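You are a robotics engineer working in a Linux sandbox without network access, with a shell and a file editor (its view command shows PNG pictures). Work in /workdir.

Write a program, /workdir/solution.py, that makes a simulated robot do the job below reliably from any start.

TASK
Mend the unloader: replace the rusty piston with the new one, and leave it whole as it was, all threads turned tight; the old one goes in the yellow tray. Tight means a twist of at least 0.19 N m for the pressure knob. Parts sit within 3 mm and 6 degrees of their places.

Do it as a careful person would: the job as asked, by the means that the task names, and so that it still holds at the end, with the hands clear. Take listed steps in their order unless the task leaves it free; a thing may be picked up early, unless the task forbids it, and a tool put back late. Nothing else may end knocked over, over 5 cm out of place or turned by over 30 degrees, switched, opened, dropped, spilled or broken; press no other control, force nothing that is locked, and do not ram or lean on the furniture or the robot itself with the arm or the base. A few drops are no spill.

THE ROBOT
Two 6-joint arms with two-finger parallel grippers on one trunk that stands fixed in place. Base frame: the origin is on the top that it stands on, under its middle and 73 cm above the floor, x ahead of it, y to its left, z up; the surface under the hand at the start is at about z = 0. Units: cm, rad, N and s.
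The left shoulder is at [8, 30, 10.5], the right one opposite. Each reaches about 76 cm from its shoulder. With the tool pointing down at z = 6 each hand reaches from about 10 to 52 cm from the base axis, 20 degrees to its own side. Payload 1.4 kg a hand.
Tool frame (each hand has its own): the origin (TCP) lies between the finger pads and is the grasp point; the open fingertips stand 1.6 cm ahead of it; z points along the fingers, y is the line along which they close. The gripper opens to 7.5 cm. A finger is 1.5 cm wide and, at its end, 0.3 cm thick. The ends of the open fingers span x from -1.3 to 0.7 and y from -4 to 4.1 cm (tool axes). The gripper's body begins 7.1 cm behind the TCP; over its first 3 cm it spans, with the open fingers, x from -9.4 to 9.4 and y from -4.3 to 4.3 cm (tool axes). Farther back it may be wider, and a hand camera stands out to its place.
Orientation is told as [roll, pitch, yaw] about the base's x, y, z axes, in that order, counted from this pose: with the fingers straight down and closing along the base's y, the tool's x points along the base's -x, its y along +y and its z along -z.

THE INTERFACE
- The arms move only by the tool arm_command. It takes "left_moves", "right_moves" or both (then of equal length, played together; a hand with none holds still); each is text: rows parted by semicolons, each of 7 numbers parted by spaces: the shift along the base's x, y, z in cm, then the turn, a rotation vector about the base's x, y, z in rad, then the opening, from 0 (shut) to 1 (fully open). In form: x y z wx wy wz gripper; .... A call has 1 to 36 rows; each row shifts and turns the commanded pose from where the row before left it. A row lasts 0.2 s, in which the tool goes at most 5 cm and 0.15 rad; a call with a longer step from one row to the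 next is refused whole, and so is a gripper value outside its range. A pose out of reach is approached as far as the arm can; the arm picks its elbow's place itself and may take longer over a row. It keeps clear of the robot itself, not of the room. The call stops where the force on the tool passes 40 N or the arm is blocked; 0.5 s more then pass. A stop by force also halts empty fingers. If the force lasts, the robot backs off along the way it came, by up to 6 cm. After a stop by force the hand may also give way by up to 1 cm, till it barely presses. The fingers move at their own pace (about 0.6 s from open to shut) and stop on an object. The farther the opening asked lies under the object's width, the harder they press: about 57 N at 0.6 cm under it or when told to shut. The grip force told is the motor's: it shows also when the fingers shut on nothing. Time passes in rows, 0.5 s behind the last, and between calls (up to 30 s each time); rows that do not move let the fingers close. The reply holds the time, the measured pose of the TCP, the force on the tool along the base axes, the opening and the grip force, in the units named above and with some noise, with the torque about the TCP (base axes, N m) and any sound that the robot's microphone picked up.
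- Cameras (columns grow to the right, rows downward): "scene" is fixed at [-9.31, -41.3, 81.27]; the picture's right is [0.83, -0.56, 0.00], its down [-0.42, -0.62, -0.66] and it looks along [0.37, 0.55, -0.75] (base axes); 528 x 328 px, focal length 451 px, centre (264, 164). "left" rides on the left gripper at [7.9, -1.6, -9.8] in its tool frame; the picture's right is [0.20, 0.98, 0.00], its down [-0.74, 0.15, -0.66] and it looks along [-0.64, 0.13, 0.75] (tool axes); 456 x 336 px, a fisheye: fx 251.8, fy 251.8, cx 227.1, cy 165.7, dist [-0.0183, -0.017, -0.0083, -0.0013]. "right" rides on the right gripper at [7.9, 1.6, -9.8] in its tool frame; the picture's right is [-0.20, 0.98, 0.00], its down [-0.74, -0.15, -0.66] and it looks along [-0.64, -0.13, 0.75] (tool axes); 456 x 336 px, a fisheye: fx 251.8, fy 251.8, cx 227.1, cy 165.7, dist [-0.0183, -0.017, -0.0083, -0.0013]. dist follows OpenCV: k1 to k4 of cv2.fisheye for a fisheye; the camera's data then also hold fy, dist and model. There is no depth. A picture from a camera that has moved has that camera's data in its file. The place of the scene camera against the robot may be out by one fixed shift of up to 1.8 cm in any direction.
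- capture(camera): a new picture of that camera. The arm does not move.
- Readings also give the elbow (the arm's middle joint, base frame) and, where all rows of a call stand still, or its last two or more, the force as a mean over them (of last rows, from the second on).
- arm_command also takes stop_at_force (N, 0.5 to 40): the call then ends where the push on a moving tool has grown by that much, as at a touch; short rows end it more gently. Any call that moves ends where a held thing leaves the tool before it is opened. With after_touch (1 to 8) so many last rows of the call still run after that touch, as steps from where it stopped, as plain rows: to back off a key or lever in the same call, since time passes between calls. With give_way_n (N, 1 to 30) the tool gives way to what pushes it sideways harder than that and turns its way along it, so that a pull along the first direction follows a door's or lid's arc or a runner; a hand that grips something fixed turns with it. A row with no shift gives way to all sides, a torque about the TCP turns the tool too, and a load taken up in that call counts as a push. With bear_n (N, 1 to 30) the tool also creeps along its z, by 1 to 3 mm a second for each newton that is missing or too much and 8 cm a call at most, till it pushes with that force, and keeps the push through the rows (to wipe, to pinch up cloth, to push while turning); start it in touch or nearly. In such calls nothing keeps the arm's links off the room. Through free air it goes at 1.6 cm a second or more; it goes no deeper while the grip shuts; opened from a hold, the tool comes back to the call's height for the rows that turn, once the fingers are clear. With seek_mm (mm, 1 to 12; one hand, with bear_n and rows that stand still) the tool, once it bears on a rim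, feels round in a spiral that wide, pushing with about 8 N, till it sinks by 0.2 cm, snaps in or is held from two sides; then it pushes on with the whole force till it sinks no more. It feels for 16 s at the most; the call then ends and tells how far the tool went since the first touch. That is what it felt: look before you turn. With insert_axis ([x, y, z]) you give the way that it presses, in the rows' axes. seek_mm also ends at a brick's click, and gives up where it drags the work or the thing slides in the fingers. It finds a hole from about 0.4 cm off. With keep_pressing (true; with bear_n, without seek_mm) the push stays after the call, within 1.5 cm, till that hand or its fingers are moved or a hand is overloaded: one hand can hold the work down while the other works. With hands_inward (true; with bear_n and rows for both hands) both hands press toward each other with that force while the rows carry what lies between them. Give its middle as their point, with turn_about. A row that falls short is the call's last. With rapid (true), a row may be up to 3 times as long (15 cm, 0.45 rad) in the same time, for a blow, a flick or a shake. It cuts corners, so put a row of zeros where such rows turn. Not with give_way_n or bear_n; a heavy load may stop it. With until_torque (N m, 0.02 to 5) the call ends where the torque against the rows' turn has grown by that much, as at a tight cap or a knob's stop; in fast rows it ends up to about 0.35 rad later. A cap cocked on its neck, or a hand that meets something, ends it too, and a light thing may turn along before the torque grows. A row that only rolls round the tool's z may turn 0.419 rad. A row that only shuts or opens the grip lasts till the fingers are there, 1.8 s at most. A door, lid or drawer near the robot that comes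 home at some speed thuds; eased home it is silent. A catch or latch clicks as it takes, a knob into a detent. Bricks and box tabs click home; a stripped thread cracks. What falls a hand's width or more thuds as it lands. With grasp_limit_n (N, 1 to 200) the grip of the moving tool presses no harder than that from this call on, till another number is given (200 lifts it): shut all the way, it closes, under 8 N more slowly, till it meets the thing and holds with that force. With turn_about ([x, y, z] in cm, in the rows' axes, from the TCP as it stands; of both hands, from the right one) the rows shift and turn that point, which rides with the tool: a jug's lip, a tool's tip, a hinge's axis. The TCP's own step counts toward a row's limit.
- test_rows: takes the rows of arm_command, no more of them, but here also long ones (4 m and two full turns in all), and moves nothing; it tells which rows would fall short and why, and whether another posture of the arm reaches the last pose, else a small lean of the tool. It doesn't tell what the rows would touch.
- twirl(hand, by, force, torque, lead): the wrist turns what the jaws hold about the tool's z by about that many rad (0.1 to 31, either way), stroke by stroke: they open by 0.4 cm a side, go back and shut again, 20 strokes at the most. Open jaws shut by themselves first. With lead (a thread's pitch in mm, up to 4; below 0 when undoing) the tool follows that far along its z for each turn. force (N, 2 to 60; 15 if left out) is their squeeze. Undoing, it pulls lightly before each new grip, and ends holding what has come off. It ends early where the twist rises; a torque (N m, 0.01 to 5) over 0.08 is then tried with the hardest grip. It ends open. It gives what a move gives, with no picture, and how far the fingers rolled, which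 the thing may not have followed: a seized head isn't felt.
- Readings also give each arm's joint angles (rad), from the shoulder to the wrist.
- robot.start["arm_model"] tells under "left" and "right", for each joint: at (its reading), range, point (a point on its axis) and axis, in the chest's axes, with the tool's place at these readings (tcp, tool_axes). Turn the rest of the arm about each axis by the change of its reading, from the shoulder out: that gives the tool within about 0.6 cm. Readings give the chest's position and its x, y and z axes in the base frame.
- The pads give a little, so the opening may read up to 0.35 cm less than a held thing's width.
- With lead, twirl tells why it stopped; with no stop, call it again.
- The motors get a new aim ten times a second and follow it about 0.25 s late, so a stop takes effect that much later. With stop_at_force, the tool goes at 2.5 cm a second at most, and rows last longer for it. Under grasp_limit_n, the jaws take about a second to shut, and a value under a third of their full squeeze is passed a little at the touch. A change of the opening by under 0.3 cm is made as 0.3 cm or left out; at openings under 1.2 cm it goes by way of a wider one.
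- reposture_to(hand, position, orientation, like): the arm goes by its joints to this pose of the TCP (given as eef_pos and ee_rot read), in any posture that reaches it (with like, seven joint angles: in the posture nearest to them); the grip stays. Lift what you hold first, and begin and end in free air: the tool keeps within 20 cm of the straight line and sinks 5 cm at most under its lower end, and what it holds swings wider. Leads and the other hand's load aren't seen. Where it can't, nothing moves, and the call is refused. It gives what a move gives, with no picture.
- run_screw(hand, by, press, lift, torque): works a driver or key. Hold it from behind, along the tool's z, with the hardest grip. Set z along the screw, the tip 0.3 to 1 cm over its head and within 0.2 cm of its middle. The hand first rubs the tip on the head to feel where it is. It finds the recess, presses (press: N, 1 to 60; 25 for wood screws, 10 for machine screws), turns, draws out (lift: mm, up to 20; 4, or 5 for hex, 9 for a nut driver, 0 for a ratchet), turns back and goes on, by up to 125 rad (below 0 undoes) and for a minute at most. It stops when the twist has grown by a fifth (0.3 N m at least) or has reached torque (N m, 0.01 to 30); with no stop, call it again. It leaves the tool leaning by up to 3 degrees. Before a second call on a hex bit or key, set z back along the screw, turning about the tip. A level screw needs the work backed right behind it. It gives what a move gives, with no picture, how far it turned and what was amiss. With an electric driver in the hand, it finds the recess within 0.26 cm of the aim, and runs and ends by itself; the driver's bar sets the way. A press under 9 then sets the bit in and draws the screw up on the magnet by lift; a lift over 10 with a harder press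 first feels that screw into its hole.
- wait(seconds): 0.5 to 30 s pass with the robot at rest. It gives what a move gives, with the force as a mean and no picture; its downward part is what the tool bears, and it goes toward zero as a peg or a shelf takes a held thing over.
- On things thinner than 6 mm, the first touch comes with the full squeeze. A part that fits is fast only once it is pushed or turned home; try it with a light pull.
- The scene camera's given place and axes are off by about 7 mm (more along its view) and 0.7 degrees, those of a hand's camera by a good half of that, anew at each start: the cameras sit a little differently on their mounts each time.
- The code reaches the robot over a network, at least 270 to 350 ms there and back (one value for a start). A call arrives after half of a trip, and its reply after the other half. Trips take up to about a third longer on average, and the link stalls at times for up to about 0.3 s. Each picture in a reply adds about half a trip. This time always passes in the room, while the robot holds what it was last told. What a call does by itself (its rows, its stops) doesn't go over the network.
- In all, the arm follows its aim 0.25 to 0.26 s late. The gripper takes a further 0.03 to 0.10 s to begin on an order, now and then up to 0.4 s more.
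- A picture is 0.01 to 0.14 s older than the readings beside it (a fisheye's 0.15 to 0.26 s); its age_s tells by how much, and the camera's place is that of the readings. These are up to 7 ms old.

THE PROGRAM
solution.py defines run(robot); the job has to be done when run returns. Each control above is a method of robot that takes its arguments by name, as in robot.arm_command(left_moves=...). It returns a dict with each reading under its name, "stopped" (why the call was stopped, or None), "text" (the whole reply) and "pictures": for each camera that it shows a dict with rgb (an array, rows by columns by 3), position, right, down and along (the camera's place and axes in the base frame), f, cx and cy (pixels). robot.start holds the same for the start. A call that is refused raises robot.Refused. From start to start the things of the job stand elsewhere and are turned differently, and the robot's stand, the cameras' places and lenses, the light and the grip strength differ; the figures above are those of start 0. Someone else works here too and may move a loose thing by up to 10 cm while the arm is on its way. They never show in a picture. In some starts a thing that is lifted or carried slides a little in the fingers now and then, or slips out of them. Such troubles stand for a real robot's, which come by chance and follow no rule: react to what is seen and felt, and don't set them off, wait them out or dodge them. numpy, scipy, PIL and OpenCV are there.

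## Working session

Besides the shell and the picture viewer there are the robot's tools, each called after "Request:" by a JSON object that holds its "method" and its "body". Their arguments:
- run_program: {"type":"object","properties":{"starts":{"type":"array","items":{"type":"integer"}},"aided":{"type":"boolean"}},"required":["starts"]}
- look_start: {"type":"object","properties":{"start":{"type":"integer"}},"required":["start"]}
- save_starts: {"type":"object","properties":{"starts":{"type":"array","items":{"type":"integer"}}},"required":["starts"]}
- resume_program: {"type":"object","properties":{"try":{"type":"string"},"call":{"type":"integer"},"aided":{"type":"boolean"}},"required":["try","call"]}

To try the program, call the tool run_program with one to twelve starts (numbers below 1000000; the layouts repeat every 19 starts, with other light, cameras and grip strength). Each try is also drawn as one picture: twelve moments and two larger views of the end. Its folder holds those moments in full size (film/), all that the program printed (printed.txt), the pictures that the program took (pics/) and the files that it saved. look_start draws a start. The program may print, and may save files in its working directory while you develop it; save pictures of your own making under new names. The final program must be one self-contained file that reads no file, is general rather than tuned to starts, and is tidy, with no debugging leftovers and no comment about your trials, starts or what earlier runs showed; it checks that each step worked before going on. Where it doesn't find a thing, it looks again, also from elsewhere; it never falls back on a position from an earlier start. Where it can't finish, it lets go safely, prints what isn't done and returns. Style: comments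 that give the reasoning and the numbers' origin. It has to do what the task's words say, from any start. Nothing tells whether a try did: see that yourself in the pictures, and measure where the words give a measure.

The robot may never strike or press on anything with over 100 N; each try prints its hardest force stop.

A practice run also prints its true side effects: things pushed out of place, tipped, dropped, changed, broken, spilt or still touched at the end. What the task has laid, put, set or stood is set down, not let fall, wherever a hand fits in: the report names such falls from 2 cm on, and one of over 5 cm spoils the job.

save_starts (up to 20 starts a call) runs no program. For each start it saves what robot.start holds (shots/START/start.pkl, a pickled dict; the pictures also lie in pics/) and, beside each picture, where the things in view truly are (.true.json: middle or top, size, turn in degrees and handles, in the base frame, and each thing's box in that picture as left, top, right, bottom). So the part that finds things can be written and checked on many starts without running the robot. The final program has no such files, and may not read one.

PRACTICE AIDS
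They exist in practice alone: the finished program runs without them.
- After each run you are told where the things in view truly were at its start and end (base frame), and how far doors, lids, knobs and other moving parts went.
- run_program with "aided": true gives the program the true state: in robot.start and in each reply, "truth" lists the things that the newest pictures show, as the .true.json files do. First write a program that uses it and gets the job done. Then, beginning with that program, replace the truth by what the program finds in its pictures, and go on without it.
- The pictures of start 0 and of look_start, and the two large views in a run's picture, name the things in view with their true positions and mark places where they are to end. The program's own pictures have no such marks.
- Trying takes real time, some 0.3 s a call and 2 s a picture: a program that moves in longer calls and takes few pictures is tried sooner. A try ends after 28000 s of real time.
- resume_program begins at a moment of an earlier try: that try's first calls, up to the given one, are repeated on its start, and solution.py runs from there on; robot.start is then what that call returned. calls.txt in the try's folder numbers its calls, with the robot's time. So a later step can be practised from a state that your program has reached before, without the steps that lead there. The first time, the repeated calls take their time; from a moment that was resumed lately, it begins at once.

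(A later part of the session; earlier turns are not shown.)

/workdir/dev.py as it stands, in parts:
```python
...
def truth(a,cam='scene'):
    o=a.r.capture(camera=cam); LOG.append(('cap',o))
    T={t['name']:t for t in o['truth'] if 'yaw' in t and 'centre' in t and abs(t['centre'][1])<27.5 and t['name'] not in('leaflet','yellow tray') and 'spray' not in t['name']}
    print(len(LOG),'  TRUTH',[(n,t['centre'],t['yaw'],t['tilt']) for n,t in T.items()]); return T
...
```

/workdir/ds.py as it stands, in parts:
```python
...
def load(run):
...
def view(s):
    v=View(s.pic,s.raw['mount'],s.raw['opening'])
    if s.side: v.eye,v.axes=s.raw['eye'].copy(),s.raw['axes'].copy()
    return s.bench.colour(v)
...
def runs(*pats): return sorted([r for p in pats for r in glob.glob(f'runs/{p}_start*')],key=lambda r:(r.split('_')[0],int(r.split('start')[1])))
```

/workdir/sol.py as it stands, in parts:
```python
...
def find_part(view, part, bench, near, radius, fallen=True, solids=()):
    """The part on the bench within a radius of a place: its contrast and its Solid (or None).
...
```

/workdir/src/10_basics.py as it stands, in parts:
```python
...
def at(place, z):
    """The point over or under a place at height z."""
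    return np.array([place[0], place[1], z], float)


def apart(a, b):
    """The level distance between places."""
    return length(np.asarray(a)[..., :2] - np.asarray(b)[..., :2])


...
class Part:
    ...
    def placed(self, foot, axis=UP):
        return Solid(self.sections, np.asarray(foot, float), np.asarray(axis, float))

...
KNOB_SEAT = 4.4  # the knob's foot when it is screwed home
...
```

```bash
cd /workdir && cat src/50_bench.py; cat harness.py build.py; cat anom.py; cat ds.py
```

```text
# ---------------------------------------------------------------------------- the bench

LEAFLET_SLOPE = 0.42  # how far its face leans back for each cm of height, at the least
OWN_HALF_WIDTH = 25.0  # the tape lines lie so far from the valve; beyond them is other work
NEIGHBOUR_HEIGHT, NEIGHBOUR_LEAFLETS = 7.5, 18.0  # its tallest thing; its leaflets' x from the valve
TRUNK = ((6.0, 0.0, 10.0), (3.5, 10.0, 90.0))
ARM_FEET, ARM_FOOT, ARM_PLATE_HALF = grid([6.0], [30.0, -30.0]), ((4.0, 0.0, 12.0),), (3.7, 10.2)

Tray = namedtuple("Tray", "centre yaw")
Edge = namedtuple("Edge", "point normal")  # the leaflet's foot; the normal points into it


def box_distance(points, centre, yaw, half, top):
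    local = (points - at(centre, 0.0)) @ turn(yaw * UP)
    out = np.concatenate([abs(local[..., :2]) - half, local[..., 2:] - top], -1)
    return length(np.maximum(out, 0)) + np.minimum(out.max(-1), 0)


class Bench:
    """What stands on the bench, as far as it has been seen."""

    def __init__(self, valve, parts):
        self.valve, self.parts, self.tray = valve, parts, None
        # Until it is seen, the leaflet counts as standing as near as leaves room to work.
        self.leaflet = Edge(valve.foot + 7.0 * X, X)
        self.origin = np.zeros(3)  # the robot's, among things that are placed by the valve

    def solids(self, without=None):
        return self.valve.solids() + [part.solid for part in self.parts
                                      if part.solid is not None and part is not without]

    def columns(self):
        """The robot's trunk and the feet of its arms."""
        return [Solid(TRUNK, self.origin, UP)] + [Solid(ARM_FOOT, self.origin + foot, UP) for foot in ARM_FEET]

    def room(self, places):
        """How far places lie inside this job's part of the bench."""
        level = places * [1, 1, 0]
        gaps = [box_distance(level, self.origin + foot, 0.0, ARM_PLATE_HALF, 9.0) for foot in ARM_FEET]
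        return np.min(gaps + [(self.leaflet.point - places) @ self.leaflet.normal, places[..., 0] - 2.0,
                              OWN_HALF_WIDTH + 2.0 - abs(places[..., 1] - self.valve.foot[1]),
                              self.columns()[0].distance(level + 5 * UP)], 0)

    def to_tray(self, points):
        if self.tray is None:
            return np.full(points.shape[:-1], np.inf)
        return box_distance(points, *self.tray, TRAY_HALF, TRAY_RIM)

    def to_tray_wall(self, points):
        """The wall slopes in by about 0.6 cm."""
        return np.maximum(abs(self.to_tray(points - 20 * UP) + 0.3) - 0.3, points[..., 2] - TRAY_RIM)

    def to_plate(self, points):
        return box_distance(points, self.valve.foot, self.valve.yaw, PLATE_HALF, 1.0)

    def floor(self, places):
        """The points on which things stand at these places."""
        level = places * [1, 1, 0]
        return level + np.where(self.to_tray(level) < 0, TRAY_FLOOR, 0.0)[..., None] * UP

    def clearance(self, points, without=None):
        """The least distance from the points to anything but the bench top."""
        inside = OWN_HALF_WIDTH + 1.0 - abs(points[:, 1] - self.valve.foot[1])
        leaflet = LEAFLET_SLOPE * points[:, 2] + np.where(
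            inside > 0, (self.leaflet.point - points) @ self.leaflet.normal,
            self.valve.foot[0] + NEIGHBOUR_LEAFLETS - points[:, 0])
        neighbours = np.maximum(inside, points[:, 2] - NEIGHBOUR_HEIGHT)
        gaps = [solid.distance(points) for solid in self.solids(without) + self.columns()]
        return np.min(gaps + [0.9 * leaflet, neighbours, self.to_tray_wall(points), self.to_plate(points)])

    def places(self, step):
        """A grid over this job's part of the bench."""
        places = self.valve.foot + grid(span(36.0, step), span(OWN_HALF_WIDTH, step))
        return places[self.room(places) > 0]

    def colour(self, view):
        """Scale the view's layers to the bench top, where enough of it shows."""
        places = self.places(1.5)
        places = places[(self.to_tray(places) > 1) & (self.to_plate(places) > 1)]
        balance(view, places[view.sees(places, self.solids())])
        return view


def balance(view, places):
    if len(places) > 20:
        columns, rows = view.project(places).astype(int).T
        view.set_colours(np.median(view.rgb[rows, columns], 0))


def find_leaflet(views, bench):
    """The straight line beyond the valve where grey bench turns into white paper, or None."""
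    best, best_score = None, 12.0
    for yaw in span(0.24, 0.03):
        normal = heading(yaw)
        feet = bench.valve.foot + np.arange(5.0, 28.0, 0.2)[:, None] * X
        points = feet[:, None] + span(15.0, 1.0)[:, None] * np.cross(UP, normal)
        scores = np.zeros(len(feet))
        for view in views:
            before, beyond = (view.value(BRIGHT, points + gap * normal) for gap in (-0.6, 0.5))
            paper = (before < 1.35) & (view.value(YELLOW, points + 0.5 * normal) < 0.45 * beyond)
            scores += (np.clip((beyond - before) / 0.4, -1, 1) * paper * view.sees(points)).sum(1)
        if scores.max() > best_score:
            best, best_score = Edge(feet[np.argmax(scores)], normal), scores.max()
    return best


def find_tray(views, bench):
    """The rectangle of the tray's size that covers the most yellow and the least bare bench."""
    step = 0.4
    xs, ys = np.arange(0.0, 60.0, step), bench.valve.foot[1] + span(OWN_HALF_WIDTH + 6, step)
    # At half its height the tray's near and far side overhang its outline alike.
    points = grid(xs, ys, [TRAY_RIM / 2]).reshape(len(xs), len(ys), 3)
    votes = np.zeros(points.shape[:2])
    for view in views:
        bright, yellowness, redness = (view.value(layer, points) for layer in (BRIGHT, YELLOW, RED))
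        yellow = (yellowness > 0.55 * bright) & (bright > 0.4) & (view.value(GREEN, points) > 0)
        bare = (abs(yellowness) + abs(redness) < 0.2) & (abs(bright - 1) < 0.35)
        votes += (1.0 * yellow - bare) * view.sees(points, bench.solids()) * (bench.room(points) > -3)
    votes = np.clip(votes, -1, 1).astype(np.float32)
    # The tape lines and the valve's brass cannot fill a third of the rectangle.
    best, best_score = None, 0.35
    window = grid(span(9.2, step), span(9.2, step))
    for yaw in np.arange(0, np.pi, 0.07):
        shape = box_distance(window, np.zeros(3), yaw, np.add(TRAY_HALF, 0.3), 1.0) < 0
        shape = shape.reshape(round(np.sqrt(len(window))), -1) / shape.sum()
        scores = cv2.filter2D(votes, -1, shape, borderType=cv2.BORDER_CONSTANT)
        if scores.max() > best_score:
            best, best_score = Tray(at(points.reshape(-1, 3)[np.argmax(scores)], 0.0), yaw), scores.max()
    if best is not None and bench.tray is not None:
        # Where only a part of it shows, the known place is the better one as long as it fits.
        if votes[box_distance(points, *bench.tray, np.add(TRAY_HALF, 0.3), 9.0) < 0].mean() > best_score - 0.05:
            return bench.tray
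    return best


def free_pixels(view, bench, part, solids):
    """A mask of the pixels that show neither the hand nor another known thing."""
    columns, rows = (np.arange(1.0, size, 3.0) for size in view.size)
    places = view.on_level(grid(columns, rows)[:, :2], 0.0)
    free = (view.sees(places, bench.solids(without=part) + bench.columns() + list(solids), margin=0.4)
            & (bench.room(places) > 0.4) & (bench.to_plate(places) > 0.4))
    free = cv2.resize(np.float32(free.reshape(len(columns), -1).T), tuple(view.size),
                      interpolation=cv2.INTER_NEAREST)
    if part.layer == STEEL:  # any edge counts for steel, so those of tray, tape and brass must go
        yellow = np.uint8(view.layers[YELLOW] > 0.4 * view.layers[BRIGHT] + 0.1)
        free *= 1 - cv2.dilate(cv2.erode(yellow, np.ones((2, 2))), np.ones((7, 7)))
    return free


def has_tint(view, part, solid):
    inside = (solid.skin() + solid.middle) / 2
    tint = np.median(view.value(BLUE, inside) / (view.value(BRIGHT, inside) + 0.02))
    return abs(np.clip(tint, -0.7, 0.7) - part.tint) < 0.35


def resting(part, tilt, yaw, place):
    """The part as it stands or lies on a point, with its middle over it."""
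    solid = part.about(place, np.cos(tilt) * UP + np.sin(tilt) * heading(yaw))
    return part.placed(solid.foot + solid.extent(-UP) * UP, solid.axis)


def matches(view, part, bench, near, radius, attitudes, free):
    """For the tiles of the bench round a place, the best first: the part's best contrast and Solid."""
    tiles = near + grid(*[3.0 * span(np.ceil(radius / 3.0 - 0.5), 1.0)] * 2)
    found = []
    for tile in bench.floor(tiles[(apart(tiles, near) < radius + 1.0) & (bench.room(tiles) > -1.0)]):
        pixel = length(tile - view.eye) / view.focal[0]  # its width in cm there
        if pixel > 0.14 or not view.sees(tile + grid([-1, 1], [-1, 1], [0.0, part.height])).any():
            continue
        shifts = grid(*[span(1.5, 1.8 * pixel)] * 2)
        best = -1.0, None
        for tilt, yaw in attitudes:
            solid = resting(part, tilt, yaw, tile)
            outline = part_outline(part, solid, view.eye, step=0.3)
            pixels, normals = view.edges(outline)
            # Within a tile each point moves in the picture along a nearly straight line.
            slopes = np.array([view.project(outline.points + way / 2) - view.project(outline.points - way / 2)
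                               for way in (X, Y)])
            scores = contrast(view, outline, pixels + np.tensordot(shifts[:, :2], slopes, 1), normals, 1.3, free)
            if scores.max() > best[0]:
                best = scores.max(), part.placed(solid.foot + shifts[np.argmax(scores)], solid.axis)
        if best[0] > 0.6 * part.sure and has_tint(view, part, best[1]):
            found.append(best)
    return sorted(found, key=lambda match: -match[0])


def find_part(view, part, bench, near, radius, fallen=True, solids=()):
    """The part on the bench within a radius of a place: its contrast and its Solid (or None).

    It is looked for on its ends first, and with fallen also lying, unless it plainly stands.
    """
    free = free_pixels(view, bench, part, solids)
    on_end = [(tilt, 0.0) for tilt in (0.0, *part.tilts) if tilt % np.pi == 0]
    lying = [(tilt, yaw) for tilt in part.tilts if tilt < np.pi for yaw in np.arange(28) * np.pi / 14]
    best = part.sure, None
    for attitudes in (on_end, lying)[:1 + fallen]:
        for _, solid in matches(view, part, bench, near, radius, attitudes, free)[:4]:
            yaw_doubt = 1e-3 if attitudes is on_end else 0.15
            solid = fit_part(view, part, solid, [0.3, 0.3, 0.15, 1e-3, 1e-3, yaw_doubt], reaches=(3, 2, 2))
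            outline = part_outline(part, solid, view.eye)
            pixels, normals = view.edges(outline)
            score = contrast(view, outline, pixels[None], normals, 1.3, free)[0]
            if score > best[0]:
                best = score, solid
        if best[0] > 1.45 * part.sure:
            break
    return best


def find_in_valve(view, part, bench):
    """The part where it sits in the valve, or on top of what is in there: its contrast and Solid."""
    solids, foot = bench.solids(without=part), bench.valve.foot
    best = 0.0, None
    for z in np.arange(part.seat - 0.8, part.clear + 0.3, 0.2):
        solid = part.placed(at(foot, z))
        outline = part_outline(part, solid, view.eye)
        outline = kept(outline, view.sees(outline.points, solids, margin=-0.1))
        if len(outline.points) < 15:
            continue
        play = np.clip(0.3 * (z - part.seat), 0.08, 0.6)  # the higher it is, the less it is guided
        outline, shift = shifted_onto_edges(view, outline, grid(*[span(play, 0.08)] * 2), 1.3)
        pixels, normals = view.edges(outline)
        score = contrast(view, outline, pixels[None], normals, 1.3)[0] * (1 - 0.3 * length(shift))
        if score > best[0]:
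            best = score, part.placed(solid.foot + shift)
    return best


def find_load(view, part, solid, tool_axes):
    """A held part as the picture shows it, and whether it has slid.

    The pads let it slide in their plane and pivot about their closing line only.
    """
    def fitted(start, doubt, reaches):
        fit = fit_part(view, part, start, doubt, tool_axes, reaches=reaches)
        return sharpness(view, visible(view, part_outline(part, fit, view.eye), ())), fit

    firm = fitted(solid, [0.2, 0.03, 0.1, 0.003, 0.01, 0.003], (5, 3, 2, 1.5))
    slid = []
    for pitch in span(0.4, 0.1):
        start = part.about(solid.middle, turn(pitch * tool_axes[:, 1]) @ solid.axis)
        outline = visible(view, part_outline(part, start, view.eye), ())
        # Along the sight line a shift hardly shows, so the search runs along the fingers only.
        _, shift = shifted_onto_edges(view, outline, span(2.0, 0.08)[:, None] * tool_axes[:, 2], 1.3)
        slid.append(fitted(part.placed(start.foot + shift, start.axis), [0.2, 0.03, 0.4, 0.003, 0.1, 0.003], (4, 3, 2, 1.5)))
    slid = max(slid, key=lambda fit: fit[0])
    return (slid[1], True) if slid[0] > 1.12 * firm[0] else (firm[1], False)


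def sharpness(view, outline):
    """How strong the edges are that lie right on an outline."""
    pixels, normals = view.edges(outline)
    offsets, strength = strongest_edges(view, outline.layers, pixels, normals, 2)
    return np.mean(np.tanh(np.maximum(strength, 0) / 0.1) / (1 + (offsets / 0.7) ** 2))

# ======================= practice harness (never part of the final file) =======================
import pickle as _pk, contextlib as _cl, traceback as _tb, time as _tm, json as _js
np.set_printoptions(suppress=True,precision=2,linewidth=200)
_NAMES={'knob':'pressure knob','spring':'blue spring','guide':'piston guide','rusty piston':'rusty piston','new piston':'new piston'}
class _H: log=[]; truth={}; seen={}; job=None; t=0; valve=None; views=[]; n=0
class _Proxy:
    def __init__(s,r,replay=None):
        s.r=r; s.Refused=getattr(r,'Refused',Exception); s.replay=replay or []; s.start=s.replay.pop(0)[2] if replay else r.start
        _H.log.append(('start',{},s.start)); s.note(s.start)
    def note(s,o):
        if o.get('truth') is not None and o.get('pictures'):
            _H.seen={t['name']:t for t in o['truth'] if not(t['name']=='leaflet' and abs(t['centre'][1])>25)}; _H.truth.update(_H.seen)
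            if _H.valve is None and 'pressure knob' in _H.seen: _H.valve=at(_H.seen['pressure knob']['centre'],0)
    def __getattr__(s,name):
        def call(**kw):
            o=s.replay.pop(0)[2] if s.replay else getattr(s.r,name)(**kw)
            _H.n+=1; _H.log.append((name,kw,o)); s.note(o); _H.t=o.get('time',_H.t)
            if name=='arm_command':
                k='left' if 'left_moves' in kw else 'right'; rows=kw[k+'_moves'].split(';')
                a=_H.job and [a for a in _H.job.arms if a.side==k][0]
                extra=[x for x in o if 'out of reach' in x or 'sound' in x or 'heard' in x or 'microphone' in x]
                print(f'   #{_H.n} t{o["time"]} {k[0]} n{len(rows)} {o[k+"_eef_pos"]} {o[k+"_ee_rot"]} F{o[k+"_force"]} Tz{o[k+"_wrist_torque"][2]} op{o[k+"_opening"]}',('!! '+str(o['stopped'])) if o['stopped'] else '',('!! '+str([(x,o[x]) for x in extra])) if extra else '')
            return o
        return call
def _to_world(p): return np.array(p,float)-_H.valve+_H.job.bench.valve.foot
def _true(part,seen=True):
    t=(_H.seen if seen else _H.truth).get(_NAMES[part.name])
    return None if t is None else (_to_world(t['centre']),t['tilt'])
def _mid(s): return s.foot+s.sections[-1][2]/2*s.axis
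def _wrap(cls,name,after=None):
    f=getattr(cls,name)
    def g(*a,**k):
        nm=' '.join(getattr(x,'name',getattr(x,'side','')) for x in a[1:] if isinstance(x,(Part,Arm)))
        if after is None: print(f'> {name} {nm} #{_H.n} t{_H.t}')
        r=f(*a,**k)
        if after: after(r,*a)
        return r
    setattr(cls,name,g)
def _after_look(v,job,*a):
    v.index=_H.n; arm=a[0] if a else None
    _H.views.append(dict(n=_H.n,eye=v.eye.copy(),axes=v.axes.copy(),mount=v.mount,opening=v.opening,side=arm and arm.side,tool=arm and arm.tool(),
        load=arm and arm.load and (arm.load.sections,arm.load.foot,arm.load.axis),
        parts=[(p.name,p.place,p.solid and (p.solid.foot,p.solid.axis)) for p in job.parts],
        bench=job.bench and dict(valve=(job.bench.valve.foot,job.bench.valve.yaw),tray=job.bench.tray and tuple(job.bench.tray),leaflet=tuple(job.bench.leaflet))))
    if arm is not None and arm.load is not None and _H.valve is not None:
        p=[p for p in job.parts if p.place=='hand'][0]; t=_true(p)
        if t: print(f'  HELD {p.name} #{_H.n} true-believed (tool axes)',(t[0]-_mid(arm.held()))@arm.tool()[1],'tilt',t[1],'believed',round(np.degrees(np.arccos(min(1,arm.held().axis[2]))),1))
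def _after_valve(v,job,arm):
    d=_H.views[-1]; print('  VALVEFIX',v.eye-d['eye']); d['eye']=v.eye.copy(); d['tool']=arm.tool()
def _after_cal(r,job,arm): print('  CAL',arm.side,len(arm.sightings),'of',len(r),'dq',np.degrees(arm.offsets),'shift',arm.shift,'mount',arm.mount[0]-arm.told_mount[0])
def _after_survey(r,job):
    b=job.bench; print('  BENCH valve',b.valve.foot,round(b.valve.yaw,2),'main',job.main.side,'leaflet',b.leaflet.point,b.leaflet.normal,'tray',b.tray and (b.tray.centre,round(np.degrees(b.tray.yaw))))
    if _H.valve is not None:
        L=_H.truth.get('leaflet'); T=_H.truth.get('scrap')
        if L: n=heading(np.radians(L['yaw']+90)); print('  LEAFLET err',round((b.leaflet.point-(_to_world(L['centre'])-9.65*n))@n,1),L['yaw']+90,round(np.degrees(np.arcsin(b.leaflet.normal[1]))))
        if T and b.tray: print('  TRAY err',(b.tray.centre-_to_world(T['top']))[:2],(np.degrees(b.tray.yaw)-T['yaw']+90)%180-90)
for _n in 'take park scrap insert unscrew screw_on set_down lower_in wiggle tighten survey rest'.split(): 
    if hasattr(Job,_n): _wrap(Job,_n)
_wrap(Job,'look',_after_look); _wrap(Job,'scene',_after_look); _wrap(Job,'look_at_valve',_after_valve); _wrap(Job,'calibrate',_after_cal); _wrap(Job,'survey',_after_survey)
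if 'stub' in MODE:
    def find_part(view,part,bench,near,radius):
        t=_true(part)
        if t is None: return None
        print('  PART',part.name,t[0]-at(near,t[0][2]),t[1]); return part.placed(at(t[0],0.4 if part.place=='tray' else 0))
    def _fp(job,*a): return job.new.placed(at(_true(job.new,False)[0],0))
    Job.first_piston=_fp
    def find_load(view,part,solid,axes):
        t=_true(part)
        if t is None: return solid
        d=t[0]-_mid(solid)
        return solid if length(d)<.25 else part.placed(solid.foot+d,solid.axis)
_init=Job.__init__
def _i(s,r): _H.job=None; _init(s,r); _H.job=s
Job.__init__=_i
_run=run
def run(robot):
    replay=None
    for m in MODE:
        if m.startswith('replay='): f,n=m[7:].split(':'); replay=_pk.load(open(f'/workdir/{f}/log.pkl','rb'))['log'][:int(n)+1]
    with open('out.txt','w',buffering=1) as h, _cl.redirect_stdout(h):
        t0=_tm.process_time()
        try: _run(_Proxy(robot,replay)); print('END')
        except Exception: print('CRASH',_tb.format_exc())
        finally:
            print('cpu',round(_tm.process_time()-t0),'t',_H.t,'calls',_H.n)
            _pk.dump(dict(log=_H.log,views=_H.views,valve=_H.valve),open('log.pkl','wb'))
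    print([l.strip()[:150] for l in open('out.txt') if not l.startswith((' ','>'))][-3:])
import glob,sys
src=''.join(open(f).read() for f in sorted(glob.glob('/workdir/src/*.py')))
open('/workdir/sol.py','w').write(src)
if len(sys.argv)>1:
    if sys.argv[1]=='final': open('/workdir/solution.py','w').write(src)
    else: open('/workdir/solution.py','w').write(src+f'\nMODE={sys.argv[1:]!r}\n'+open('/workdir/harness.py').read())
import sys,re,glob,numpy as np
for d in sys.argv[1:]:
    step='';out=[];nw=0
    for l in open(d+'/out.txt'):
        l=l.rstrip()
        if l.startswith('> ') and l.split()[1] in('take','park','scrap','insert'): step=l
        if l.startswith('> wiggle'): nw+=1
        m=re.search(r'\[([^\]]*)\]',l)
        if l.startswith('  HELD'):
            v=np.array(m.group(1).split(),float); t=float(l.split('tilt')[1].split()[0])
            if abs(v).max()>.4 or t>6: out.append(step[2:28]+' | '+l.replace('true-believed (tool axes)',''))
        if l.startswith('  PART'):
            v=np.array(m.group(1).split(),float)
            if abs(v).max()>.5: out.append(step[2:28]+' | '+l)
        if l.startswith('  VALVEFIX'):
            v=np.array(m.group(1).split(),float)
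            if abs(v).max()>.3: out.append(step[2:28]+' | '+l)
        if '!!' in l: out.append(step[2:28]+' | '+l[:22]+l[l.index('F['):][:150])
        if l.startswith('  LEAFLET') and abs(float(l.split()[2]))>1: out.append(l)
        if l.startswith('  TRAY') and abs(np.array(m.group(1).split(),float)).max()>.9: out.append(l)
        if l.startswith('  CAL') and l.split()[2]!=l.split()[4]: out.append(l[:20])
    print(d,'wiggles',nw); print('\n'.join('   '+o for o in out)) if out else 0
"""dataset of logged views"""
import pickle,glob,numpy as np,cv2
import sol
from sol import *
np.set_printoptions(suppress=True,precision=2,linewidth=200)
NAMES={'knob':'pressure knob','spring':'blue spring','guide':'piston guide','rusty piston':'rusty piston','new piston':'new piston'}
class S: pass
def steps(run):
    out=[]
    for l in open(run+'/out.txt'):
        if l.startswith('> '):
            w=l.split(); out.append((int(w[-2][1:]),' '.join(w[1:-2])))
    return out
def load(run):
    D=pickle.load(open(run+'/log.pkl','rb')); st=steps(run); out=[]
    lastb=[v['bench'] for v in D['views'] if v['bench']][-1]
    for v in D['views']:
        name,kw,o=D['log'][v['n']]; s=S(); s.run=run; s.n=v['n']; s.side=v['side']; s.raw=v
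        s.step=[x for n,x in st if n<v['n'] and x.split()[0] in('take','park','scrap','insert','survey','set_down')][-1]
        s.pic=o['pictures'][v['side'] or 'scene']; s.tool=v['tool']; s.load=v['load'] and Solid(*v['load'])
        s.parts={p.name:p for p in make_parts()}
        for n,pl,so in v['parts']: s.parts[n].place=pl; s.parts[n].solid=so and s.parts[n].placed(*so)
        b=v['bench'] or lastb; s.bench=Bench(Valve(*b['valve']),list(s.parts.values())); s.bench.tray=b['tray'] and Tray(*b['tray']); s.bench.leaflet=Edge(*b['leaflet'])
        s.truth={}
        if D['valve'] is not None: s.bench.origin=s.bench.valve.foot-D['valve']
        if o.get('truth') is not None:
            off=s.bench.valve.foot-D['valve']
            for t in o['truth']:
                for k,n in NAMES.items():
                    if t['name']==n: s.truth[k]=(np.array(t['centre'])+off,t['tilt'],t)
        out.append(s)
    return out
def view(s):
    v=View(s.pic,s.raw['mount'],s.raw['opening'])
    if s.side: v.eye,v.axes=s.raw['eye'].copy(),s.raw['axes'].copy()
    return s.bench.colour(v)
def held(s): p,a=s.tool; return Solid(s.load.sections,p+a@s.load.foot,a@s.load.axis)
def crop(v,P,half=40,scale=4,pts=(),gain=None,text=''):
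    u=np.round(v.project(np.array(P,float))).astype(int); M=np.float32([[scale,0,-(u[0]-half)*scale+(scale-1)/2],[0,scale,-(u[1]-half)*scale+(scale-1)/2]])
    im=v.rgb if gain is None else v.rgb*gain
    im=np.ascontiguousarray(np.clip(cv2.warpAffine(im,M,(2*half*scale,)*2,flags=cv2.INTER_CUBIC),0,255).astype(np.uint8))
    for col,Q in zip([(0,255,0),(255,0,255),(0,255,255)],pts):
        for q in v.project(Q):
            x,y=(M@[q[0],q[1],1]).round().astype(int)
            if 0<=x<im.shape[1] and 0<=y<im.shape[0]: im[y,x]=col; im[y,min(x+1,im.shape[1]-1)]=col
    if text: cv2.putText(im,text,(2,12),0,.4,(255,255,0),1)
    return im
def show(ims,cols,f='v/a.png'):
    h=max(i.shape[0] for i in ims); w=max(i.shape[1] for i in ims); r=-(-len(ims)//cols); o=np.zeros((r*h,cols*w,3),np.uint8)
    for k,i in enumerate(ims): o[k//cols*h:k//cols*h+i.shape[0],k%cols*w:k%cols*w+i.shape[1]]=i
    cv2.imwrite(f,o[...,::-1])
def runs(*pats): return sorted([r for p in pats for r in glob.glob(f'runs/{p}_start*')],key=lambda r:(r.split('_')[0],int(r.split('start')[1])))
```

View /workdir/start0/pics/000_scene.png

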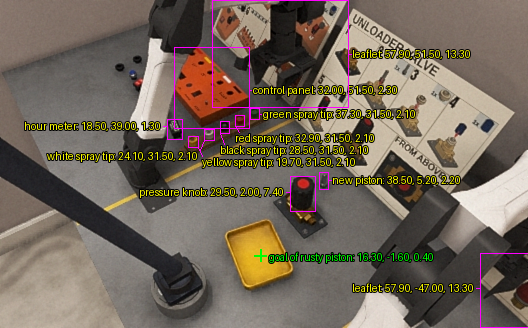

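```bash
cd /workdir && ls runs | tail -30; ls runs/021_start14; cat runs/021_start14/printed.txt | tail -20; cat t24.py
```

```text
009_start0
010_start0
011_start0
012_start1
012_start10
012_start3
012_start5
013_start0
014_start0
015_start0
016_start0
017_start0
018_start0
019_start0
019_start3
020_start0
020_start1
021_start10
021_start11
021_start12
021_start13
021_start14
021_start2
021_start3
021_start5
021_start6
021_start7
021_start8
021_start9
022_start0
calls.txt
film
film.png
log.pkl
out.txt
pics
printed.txt
solution.py
['<run_path>.Lost: it slipped out of the fingers', '', 'cpu 9 t 387.2 calls 240']
from ds import *
import sys,time,pickle
HH={'new piston':2.2,'rusty piston':2.2,'spring':1.6,'guide':1.05,'knob':3.}
name=sys.argv[1]; R=[]; t0=time.time()
for r in runs(*sys.argv[2].split(',')):
    D=[s for s in load(r) if s.side and s.parts[name].place in('bench','tray')]
    D=[s for s in D if s.step!='survey'][::int(sys.argv[3])]
    for s in D:
        v=view(s); p=s.parts[name]; ex=[held(s)] if s.load else []
        free=free_pixels(v,s.bench,p,ex); M=matches(v,p,s.bench,v.eye,40,[(0,0)],free)
        c=s.truth[name][0] if name in s.truth else p.solid.foot
        true=[m for m in M if apart(m[1].foot,c)<1.2]; false=[m for m in M if apart(m[1].foot,c)>2.5]
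        o=part_outline(p,p.placed(at(c,0)),v.eye); vis=cv2.remap(free,np.float32(v.project(o.points))[None],None,0).mean()
        R.append((r,s.n,length(c-v.eye),vis,true[0][0] if true else 0,false[0][0] if false else 0,false[0][1].foot if false else None))
pickle.dump(R,open(f'v/r_{name[:3]}.pkl','wb'))
A=np.array([x[2:6] for x in R]); print(name,len(R),'s/view',round((time.time()-t0)/len(R),2))
for lo,hi in((0,19),(19,24),(24,30),(30,40)):
    k=(A[:,0]>lo)&(A[:,0]<hi)&(A[:,1]>.8)
    if k.any(): print('  dist',lo,hi,k.sum(),'true pct0/10/50',np.percentile(A[k,2],[0,10,50]))
print('  false pct50/90/100',np.percentile(A[:,3],[50,90,100]))
```

```bash
cd /workdir && tail -22 runs/021_start14/out.txt | cut -c1-220 | head -12; python - <<'E'
import pickle
D=pickle.load(open('/workdir/runs/021_start14/log.pkl','rb'))
print(D['log'][-1][2]['text'][:600])
E
python anom.py runs/021_start* | grep -v "^runs" | grep PART | cut -c1-140
```

```text
  File "solution.py", line 1415, in run
    job.mend()
    ~~~~~~~~^^
  File "solution.py", line 977, in mend
    self.insert(self.main, part)
    ~~~~~~~~~~~^^^^^^^^^^^^^^^^^
  File "solution.py", line 1453, in g
    r=f(*a,**k)
  File "solution.py", line 1322, in insert
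    self.travel(arm, hover)
    ~~~~~~~~~~~^^^^^^^^^^^^
  File "solution.py", line 1018, in travel
time: 387.2
left_eef_pos: [24.32, 12.43, 13.11]
left_ee_rot: [-0.003, 0.038, -1.196]
left_force: [-1.0, 1.4, -1.0]
left_wrist_torque: [0.01, -0.01, -0.05]
left_opening: 0.0
left_grasp_force: 39.7
left_joint angles: [0.833, 0.119, 0.0, 1.682, 1.377, 1.581, -0.363]
left_elbow: [9.38, 26.22, 36.7]
right_eef_pos: [19.82, -35.04, 16.37]
right_ee_rot: [-0.016, -0.026, -0.192]
right_force: [-0.1, -0.3, 0.2]
right_wrist_torque: [-0.01, 0.03, 0.01]
right_opening: 7.49
right_grasp_force: 0.1
right_joint angles: [-0.302, -0.321, 0.0, 1.934, 1.501, 1.585, -0.108]
right_elbow: [-0.01, -28.11, 35.6]
left jo
   take left guide #181 t306. |   PART guide [2.3 8.8 0. ] 0
   take right knob #280 t444. |   PART knob [ 2.6 -5.3  0. ] 0
```

```bash
cd /workdir && python build.py && cat > t30.py <<'E'
from ds import *
import sys,time
for r in runs(*sys.argv[1].split(',')):
    A=load(r); D=[s for s in A if s.side and s.step=='survey']
    c=[s.truth['new piston'][0] for s in A if 'new piston' in s.truth][0]
    out=[]; t0=time.time()
    for s in D:
        v=view(s); p=s.parts['new piston']; p.solid=None
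        s.bench.tray=A[-1].bench.tray; s.bench.leaflet=A[-1].bench.leaflet
        s.parts['knob'].solid=s.parts['knob'].placed(at(s.bench.valve.foot,KNOB_SEAT))
        sc,so=find_part(v,p,s.bench,at(v.eye,0),35,fallen=False)
        out.append('-' if so is None else f'{sc:.2f}/{apart(so.foot,c):.1f}')
    print(r[5:],np.round(c[:2]-s.bench.valve.foot[:2]),' '.join(out),round(time.time()-t0))
E
python t30.py 021
```

```text
021_start2 [-15.  13.] - - - 0.58/0.3 - - - 0.41/0.1 0.47/0.2 - 0.55/0.1 - 4
021_start3 [ -5. -12.] 0.41/2.6 0.45/0.7 0.48/0.3 - 0.63/0.4 0.51/0.5 - 0.48/0.7 - 0.55/0.8 0.49/0.8 - 4
021_start5 [ 4. 12.] - - 0.58/0.1 - 0.47/0.2 - 2
021_start6 [-10.  12.] 0.26/10.1 0.49/0.1 0.54/0.1 - 0.61/0.2 0.53/0.2 0.57/3.2 - 0.53/0.1 0.53/0.3 - 0.45/0.2 4
021_start7 [-1. 15.] 0.27/7.4 - - - - 0.44/0.3 0.43/1.5 0.57/0.1 - 0.45/0.1 - - 4
021_start8 [ 8. -6.] 0.27/16.3 0.37/0.6 0.45/0.2 - 0.49/0.4 0.48/0.3 - 0.32/0.4 - 0.33/0.4 0.30/3.8 0.52/0.3 4
021_start9 [ 1. 14.] 0.26/18.0 - - - 0.40/0.5 0.54/0.3 0.57/2.8 0.60/0.1 - 0.55/0.1 - - 4
021_start10 [  6. -12.] 0.47/0.6 0.31/0.3 - 0.40/0.3 0.38/0.3 - - 0.55/0.2 0.43/0.2 0.57/0.1 0.56/0.3 - 4
021_start11 [-14.   5.] - - 0.60/0.2 0.63/0.1 - 0.33/0.2 0.46/2.0 0.33/0.0 0.60/0.1 - 0.46/0.0 0.60/0.1 4
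021_start12 [-5.  2.] - 0.55/0.4 0.41/0.6 0.36/0.3 0.56/0.3 0.63/0.3 - 0.36/0.5 - 0.38/0.6 0.42/0.2 0.44/0.4 4
021_start13 [-4. 10.] 0.43/1.8 0.51/0.2 0.36/0.1 - 0.50/0.2 0.50/0.2 - - 0.34/0.2 0.51/0.0 - 0.51/0.2 4
021_start14 [-5. 14.] 0.27/21.0 - 0.44/0.2 0.49/0.4 - 0.47/0.2 0.42/1.6 0.64/0.2 - 0.51/0.1 - - 4
```

```bash
cd /workdir && python - <<'E'
import pickle
D=pickle.load(open('/workdir/runs/021_start14/log.pkl','rb'))
o=D['log'][-1][2]
print(o['text'][600:]); print(o['stopped'], [k for k in o]); print(D['log'][-1][1])
print(D['log'][-2][0],D['log'][-3][2]['left_eef_pos'],D['log'][-3][2]['time'])
E
grep -n "take left knob" -A14 runs/021_start14/out.txt | tail -15 | cut -c1-170
```

```text
ints allow a turn about the tool's z of: [1.745, -2.618]
chest position: [-0.0, -0.01, 10.49]
chest axes: [[1.0, 0.0, 0.0], [0.0, 1.0, 0.0], [0.0, 0.0, 1.0]]
stopped in row 7 (left hand): the held thing left the tool; the commanded pose is now the measured one
stopped in row 7 (left hand): the held thing left the tool; the commanded pose is now the measured one ['stopped', 'text', 'time', 'left_eef_pos', 'left_ee_rot', 'left_force', 'left_wrist_torque', 'left_opening', 'left_grasp_force', 'left_joint angles', 'left_elbow', 'right_eef_pos', 'right_ee_rot', 'right_force', 'right_wrist_torque', 'right_opening', 'right_grasp_force', 'right_joint angles', 'right_elbow', "left joints allow a turn about the tool's z of", 'chest position', 'chest axes', 'stopped in row 7 (left hand)', 'truth', 'pictures']
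{'left_moves': '-0.03556 0.09030 1.08977 0.00724 0.00702 -0.00179 0.00000;-0.00530 0.00594 1.39836 0.00000 0.00000 0.00000 0.00000;-0.00535 0.00593 1.39821 0.00000 0.00000 0.00000 0.00000;-0.00538 0.00595 1.39808 0.00000 0.00000 0.00000 0.00000;-0.00538 0.00598 1.39792 0.00000 0.00000 0.00000 0.00000;-0.00540 0.00598 1.39784 0.00000 0.00000 0.00000 0.00000;0.00000 0.00000 0.00000 0.00000 0.00000 0.00000 0.00000;0.52756 -0.00310 0.00002 0.00087 -0.00329 0.12730 0.00000;0.52624 -0.00501 -0.00096 0.00088 -0.00323 0.12682 0.00000;0.52520 -0.00706 -0.00192 0.00088 -0.00317 0.12636 0.00000;0.52445 -0.00923 -0.00286 0.00088 -0.00310 0.12593 0.00000;0.52401 -0.01147 -0.00377 0.00088 -0.00304 0.12551 0.00000;0.52389 -0.01375 -0.00465 0.00088 -0.00299 0.12510 0.00000;0.52407 -0.01602 -0.00549 0.00088 -0.00293 0.12472 0.00000;0.52458 -0.01826 -0.00627 0.00089 -0.00286 0.12435 0.00000;0.52539 -0.02042 -0.00700 0.00088 -0.00282 0.12399 0.00000;0.52649 -0.02247 -0.00766 0.00088 -0.00276 0.12365 0.00000;0.52788 -0.02437 -0.00824 0.00088 -0.00271 0.12332 0.00000;0.52954 -0.02611 -0.00874 0.00088 -0.00267 0.12301 0.00000;0.53145 -0.02764 -0.00914 0.00087 -0.00262 0.12271 0.00000;0.53357 -0.02895 -0.00944 0.00087 -0.00258 0.12242 0.00000;0.53590 -0.03001 -0.00961 0.00086 -0.00254 0.12214 0.00000;0.53840 -0.03082 -0.00965 0.00085 -0.00250 0.12188 0.00000;0.54103 -0.03135 -0.00955 0.00084 -0.00246 0.12162 0.00000;0.54378 -0.03161 -0.00930 0.00083 -0.00243 0.12138 0.00000;0.54660 -0.03160 -0.00890 0.00081 -0.00240 0.12114 0.00000;0.00000 0.00000 0.00000 0.00000 0.00000 0.00000 0.00000;0.00314 -0.00147 -0.59996 0.00000 0.00000 0.00000 0.00000;0.00000 0.00000 0.00000 0.00000 0.00000 0.00000 0.00000'}
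capture [24.36, 12.39, 5.01] 384.5
260:> take left knob #229 t370.4
261-   #230 t375.2 l n17 [24.59, 12.16, 9.01] [-0.002, 0.023, -1.187] F[-0.1, 0.1, 0.2] Tz0.0 op7.02  
262-  PART knob [0. 0. 0.] 0
263-   #232 t376.7 l n1 [24.53, 12.22, 8.85] [-0.003, 0.024, -1.187] F[0.0, -0.2, 1.0] Tz0.02 op7.02  
264-   #233 t379.1 l n7 [24.65, 12.08, 2.71] [0.005, 0.017, -1.194] F[2.6, -1.5, -0.1] Tz-0.01 op7.02  
265-   #234 t380.1 l n1 [24.46, 12.14, 2.4] [0.005, 0.021, -1.195] F[0.0, -0.7, 1.1] Tz0.01 op7.02  
266-  PART knob [0. 0. 0.] 0
267-   #236 t382.5 l n1 [24.45, 12.18, 2.41] [0.003, 0.021, -1.197] F[1.3, -1.1, 0.3] Tz0.02 op4.39  
268-  HELD knob #237 true-believed (tool axes) [-0.08  0.03 -0.02] tilt 0 believed 0.1
269-   #238 t384.5 l n3 [24.36, 12.39, 5.01] [-0.002, 0.031, -1.196] F[1.7, -2.9, -0.4] Tz0.0 op4.39  
270-  HELD knob #239 true-believed (tool axes) [-0.1   0.09  0.01] tilt 1 believed 0.6
271-> insert left knob #239 t384.5
272-   #240 t387.2 l n29 [24.32, 12.43, 13.11] [-0.003, 0.038, -1.196] F[-1.0, 1.4, -1.0] Tz-0.05 op0.0 !! stopped in row 7 (left hand): the held thing left the tool; the
273-CRASH Traceback (most recent call last):
274-  File "solution.py", line 1500, in run
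```

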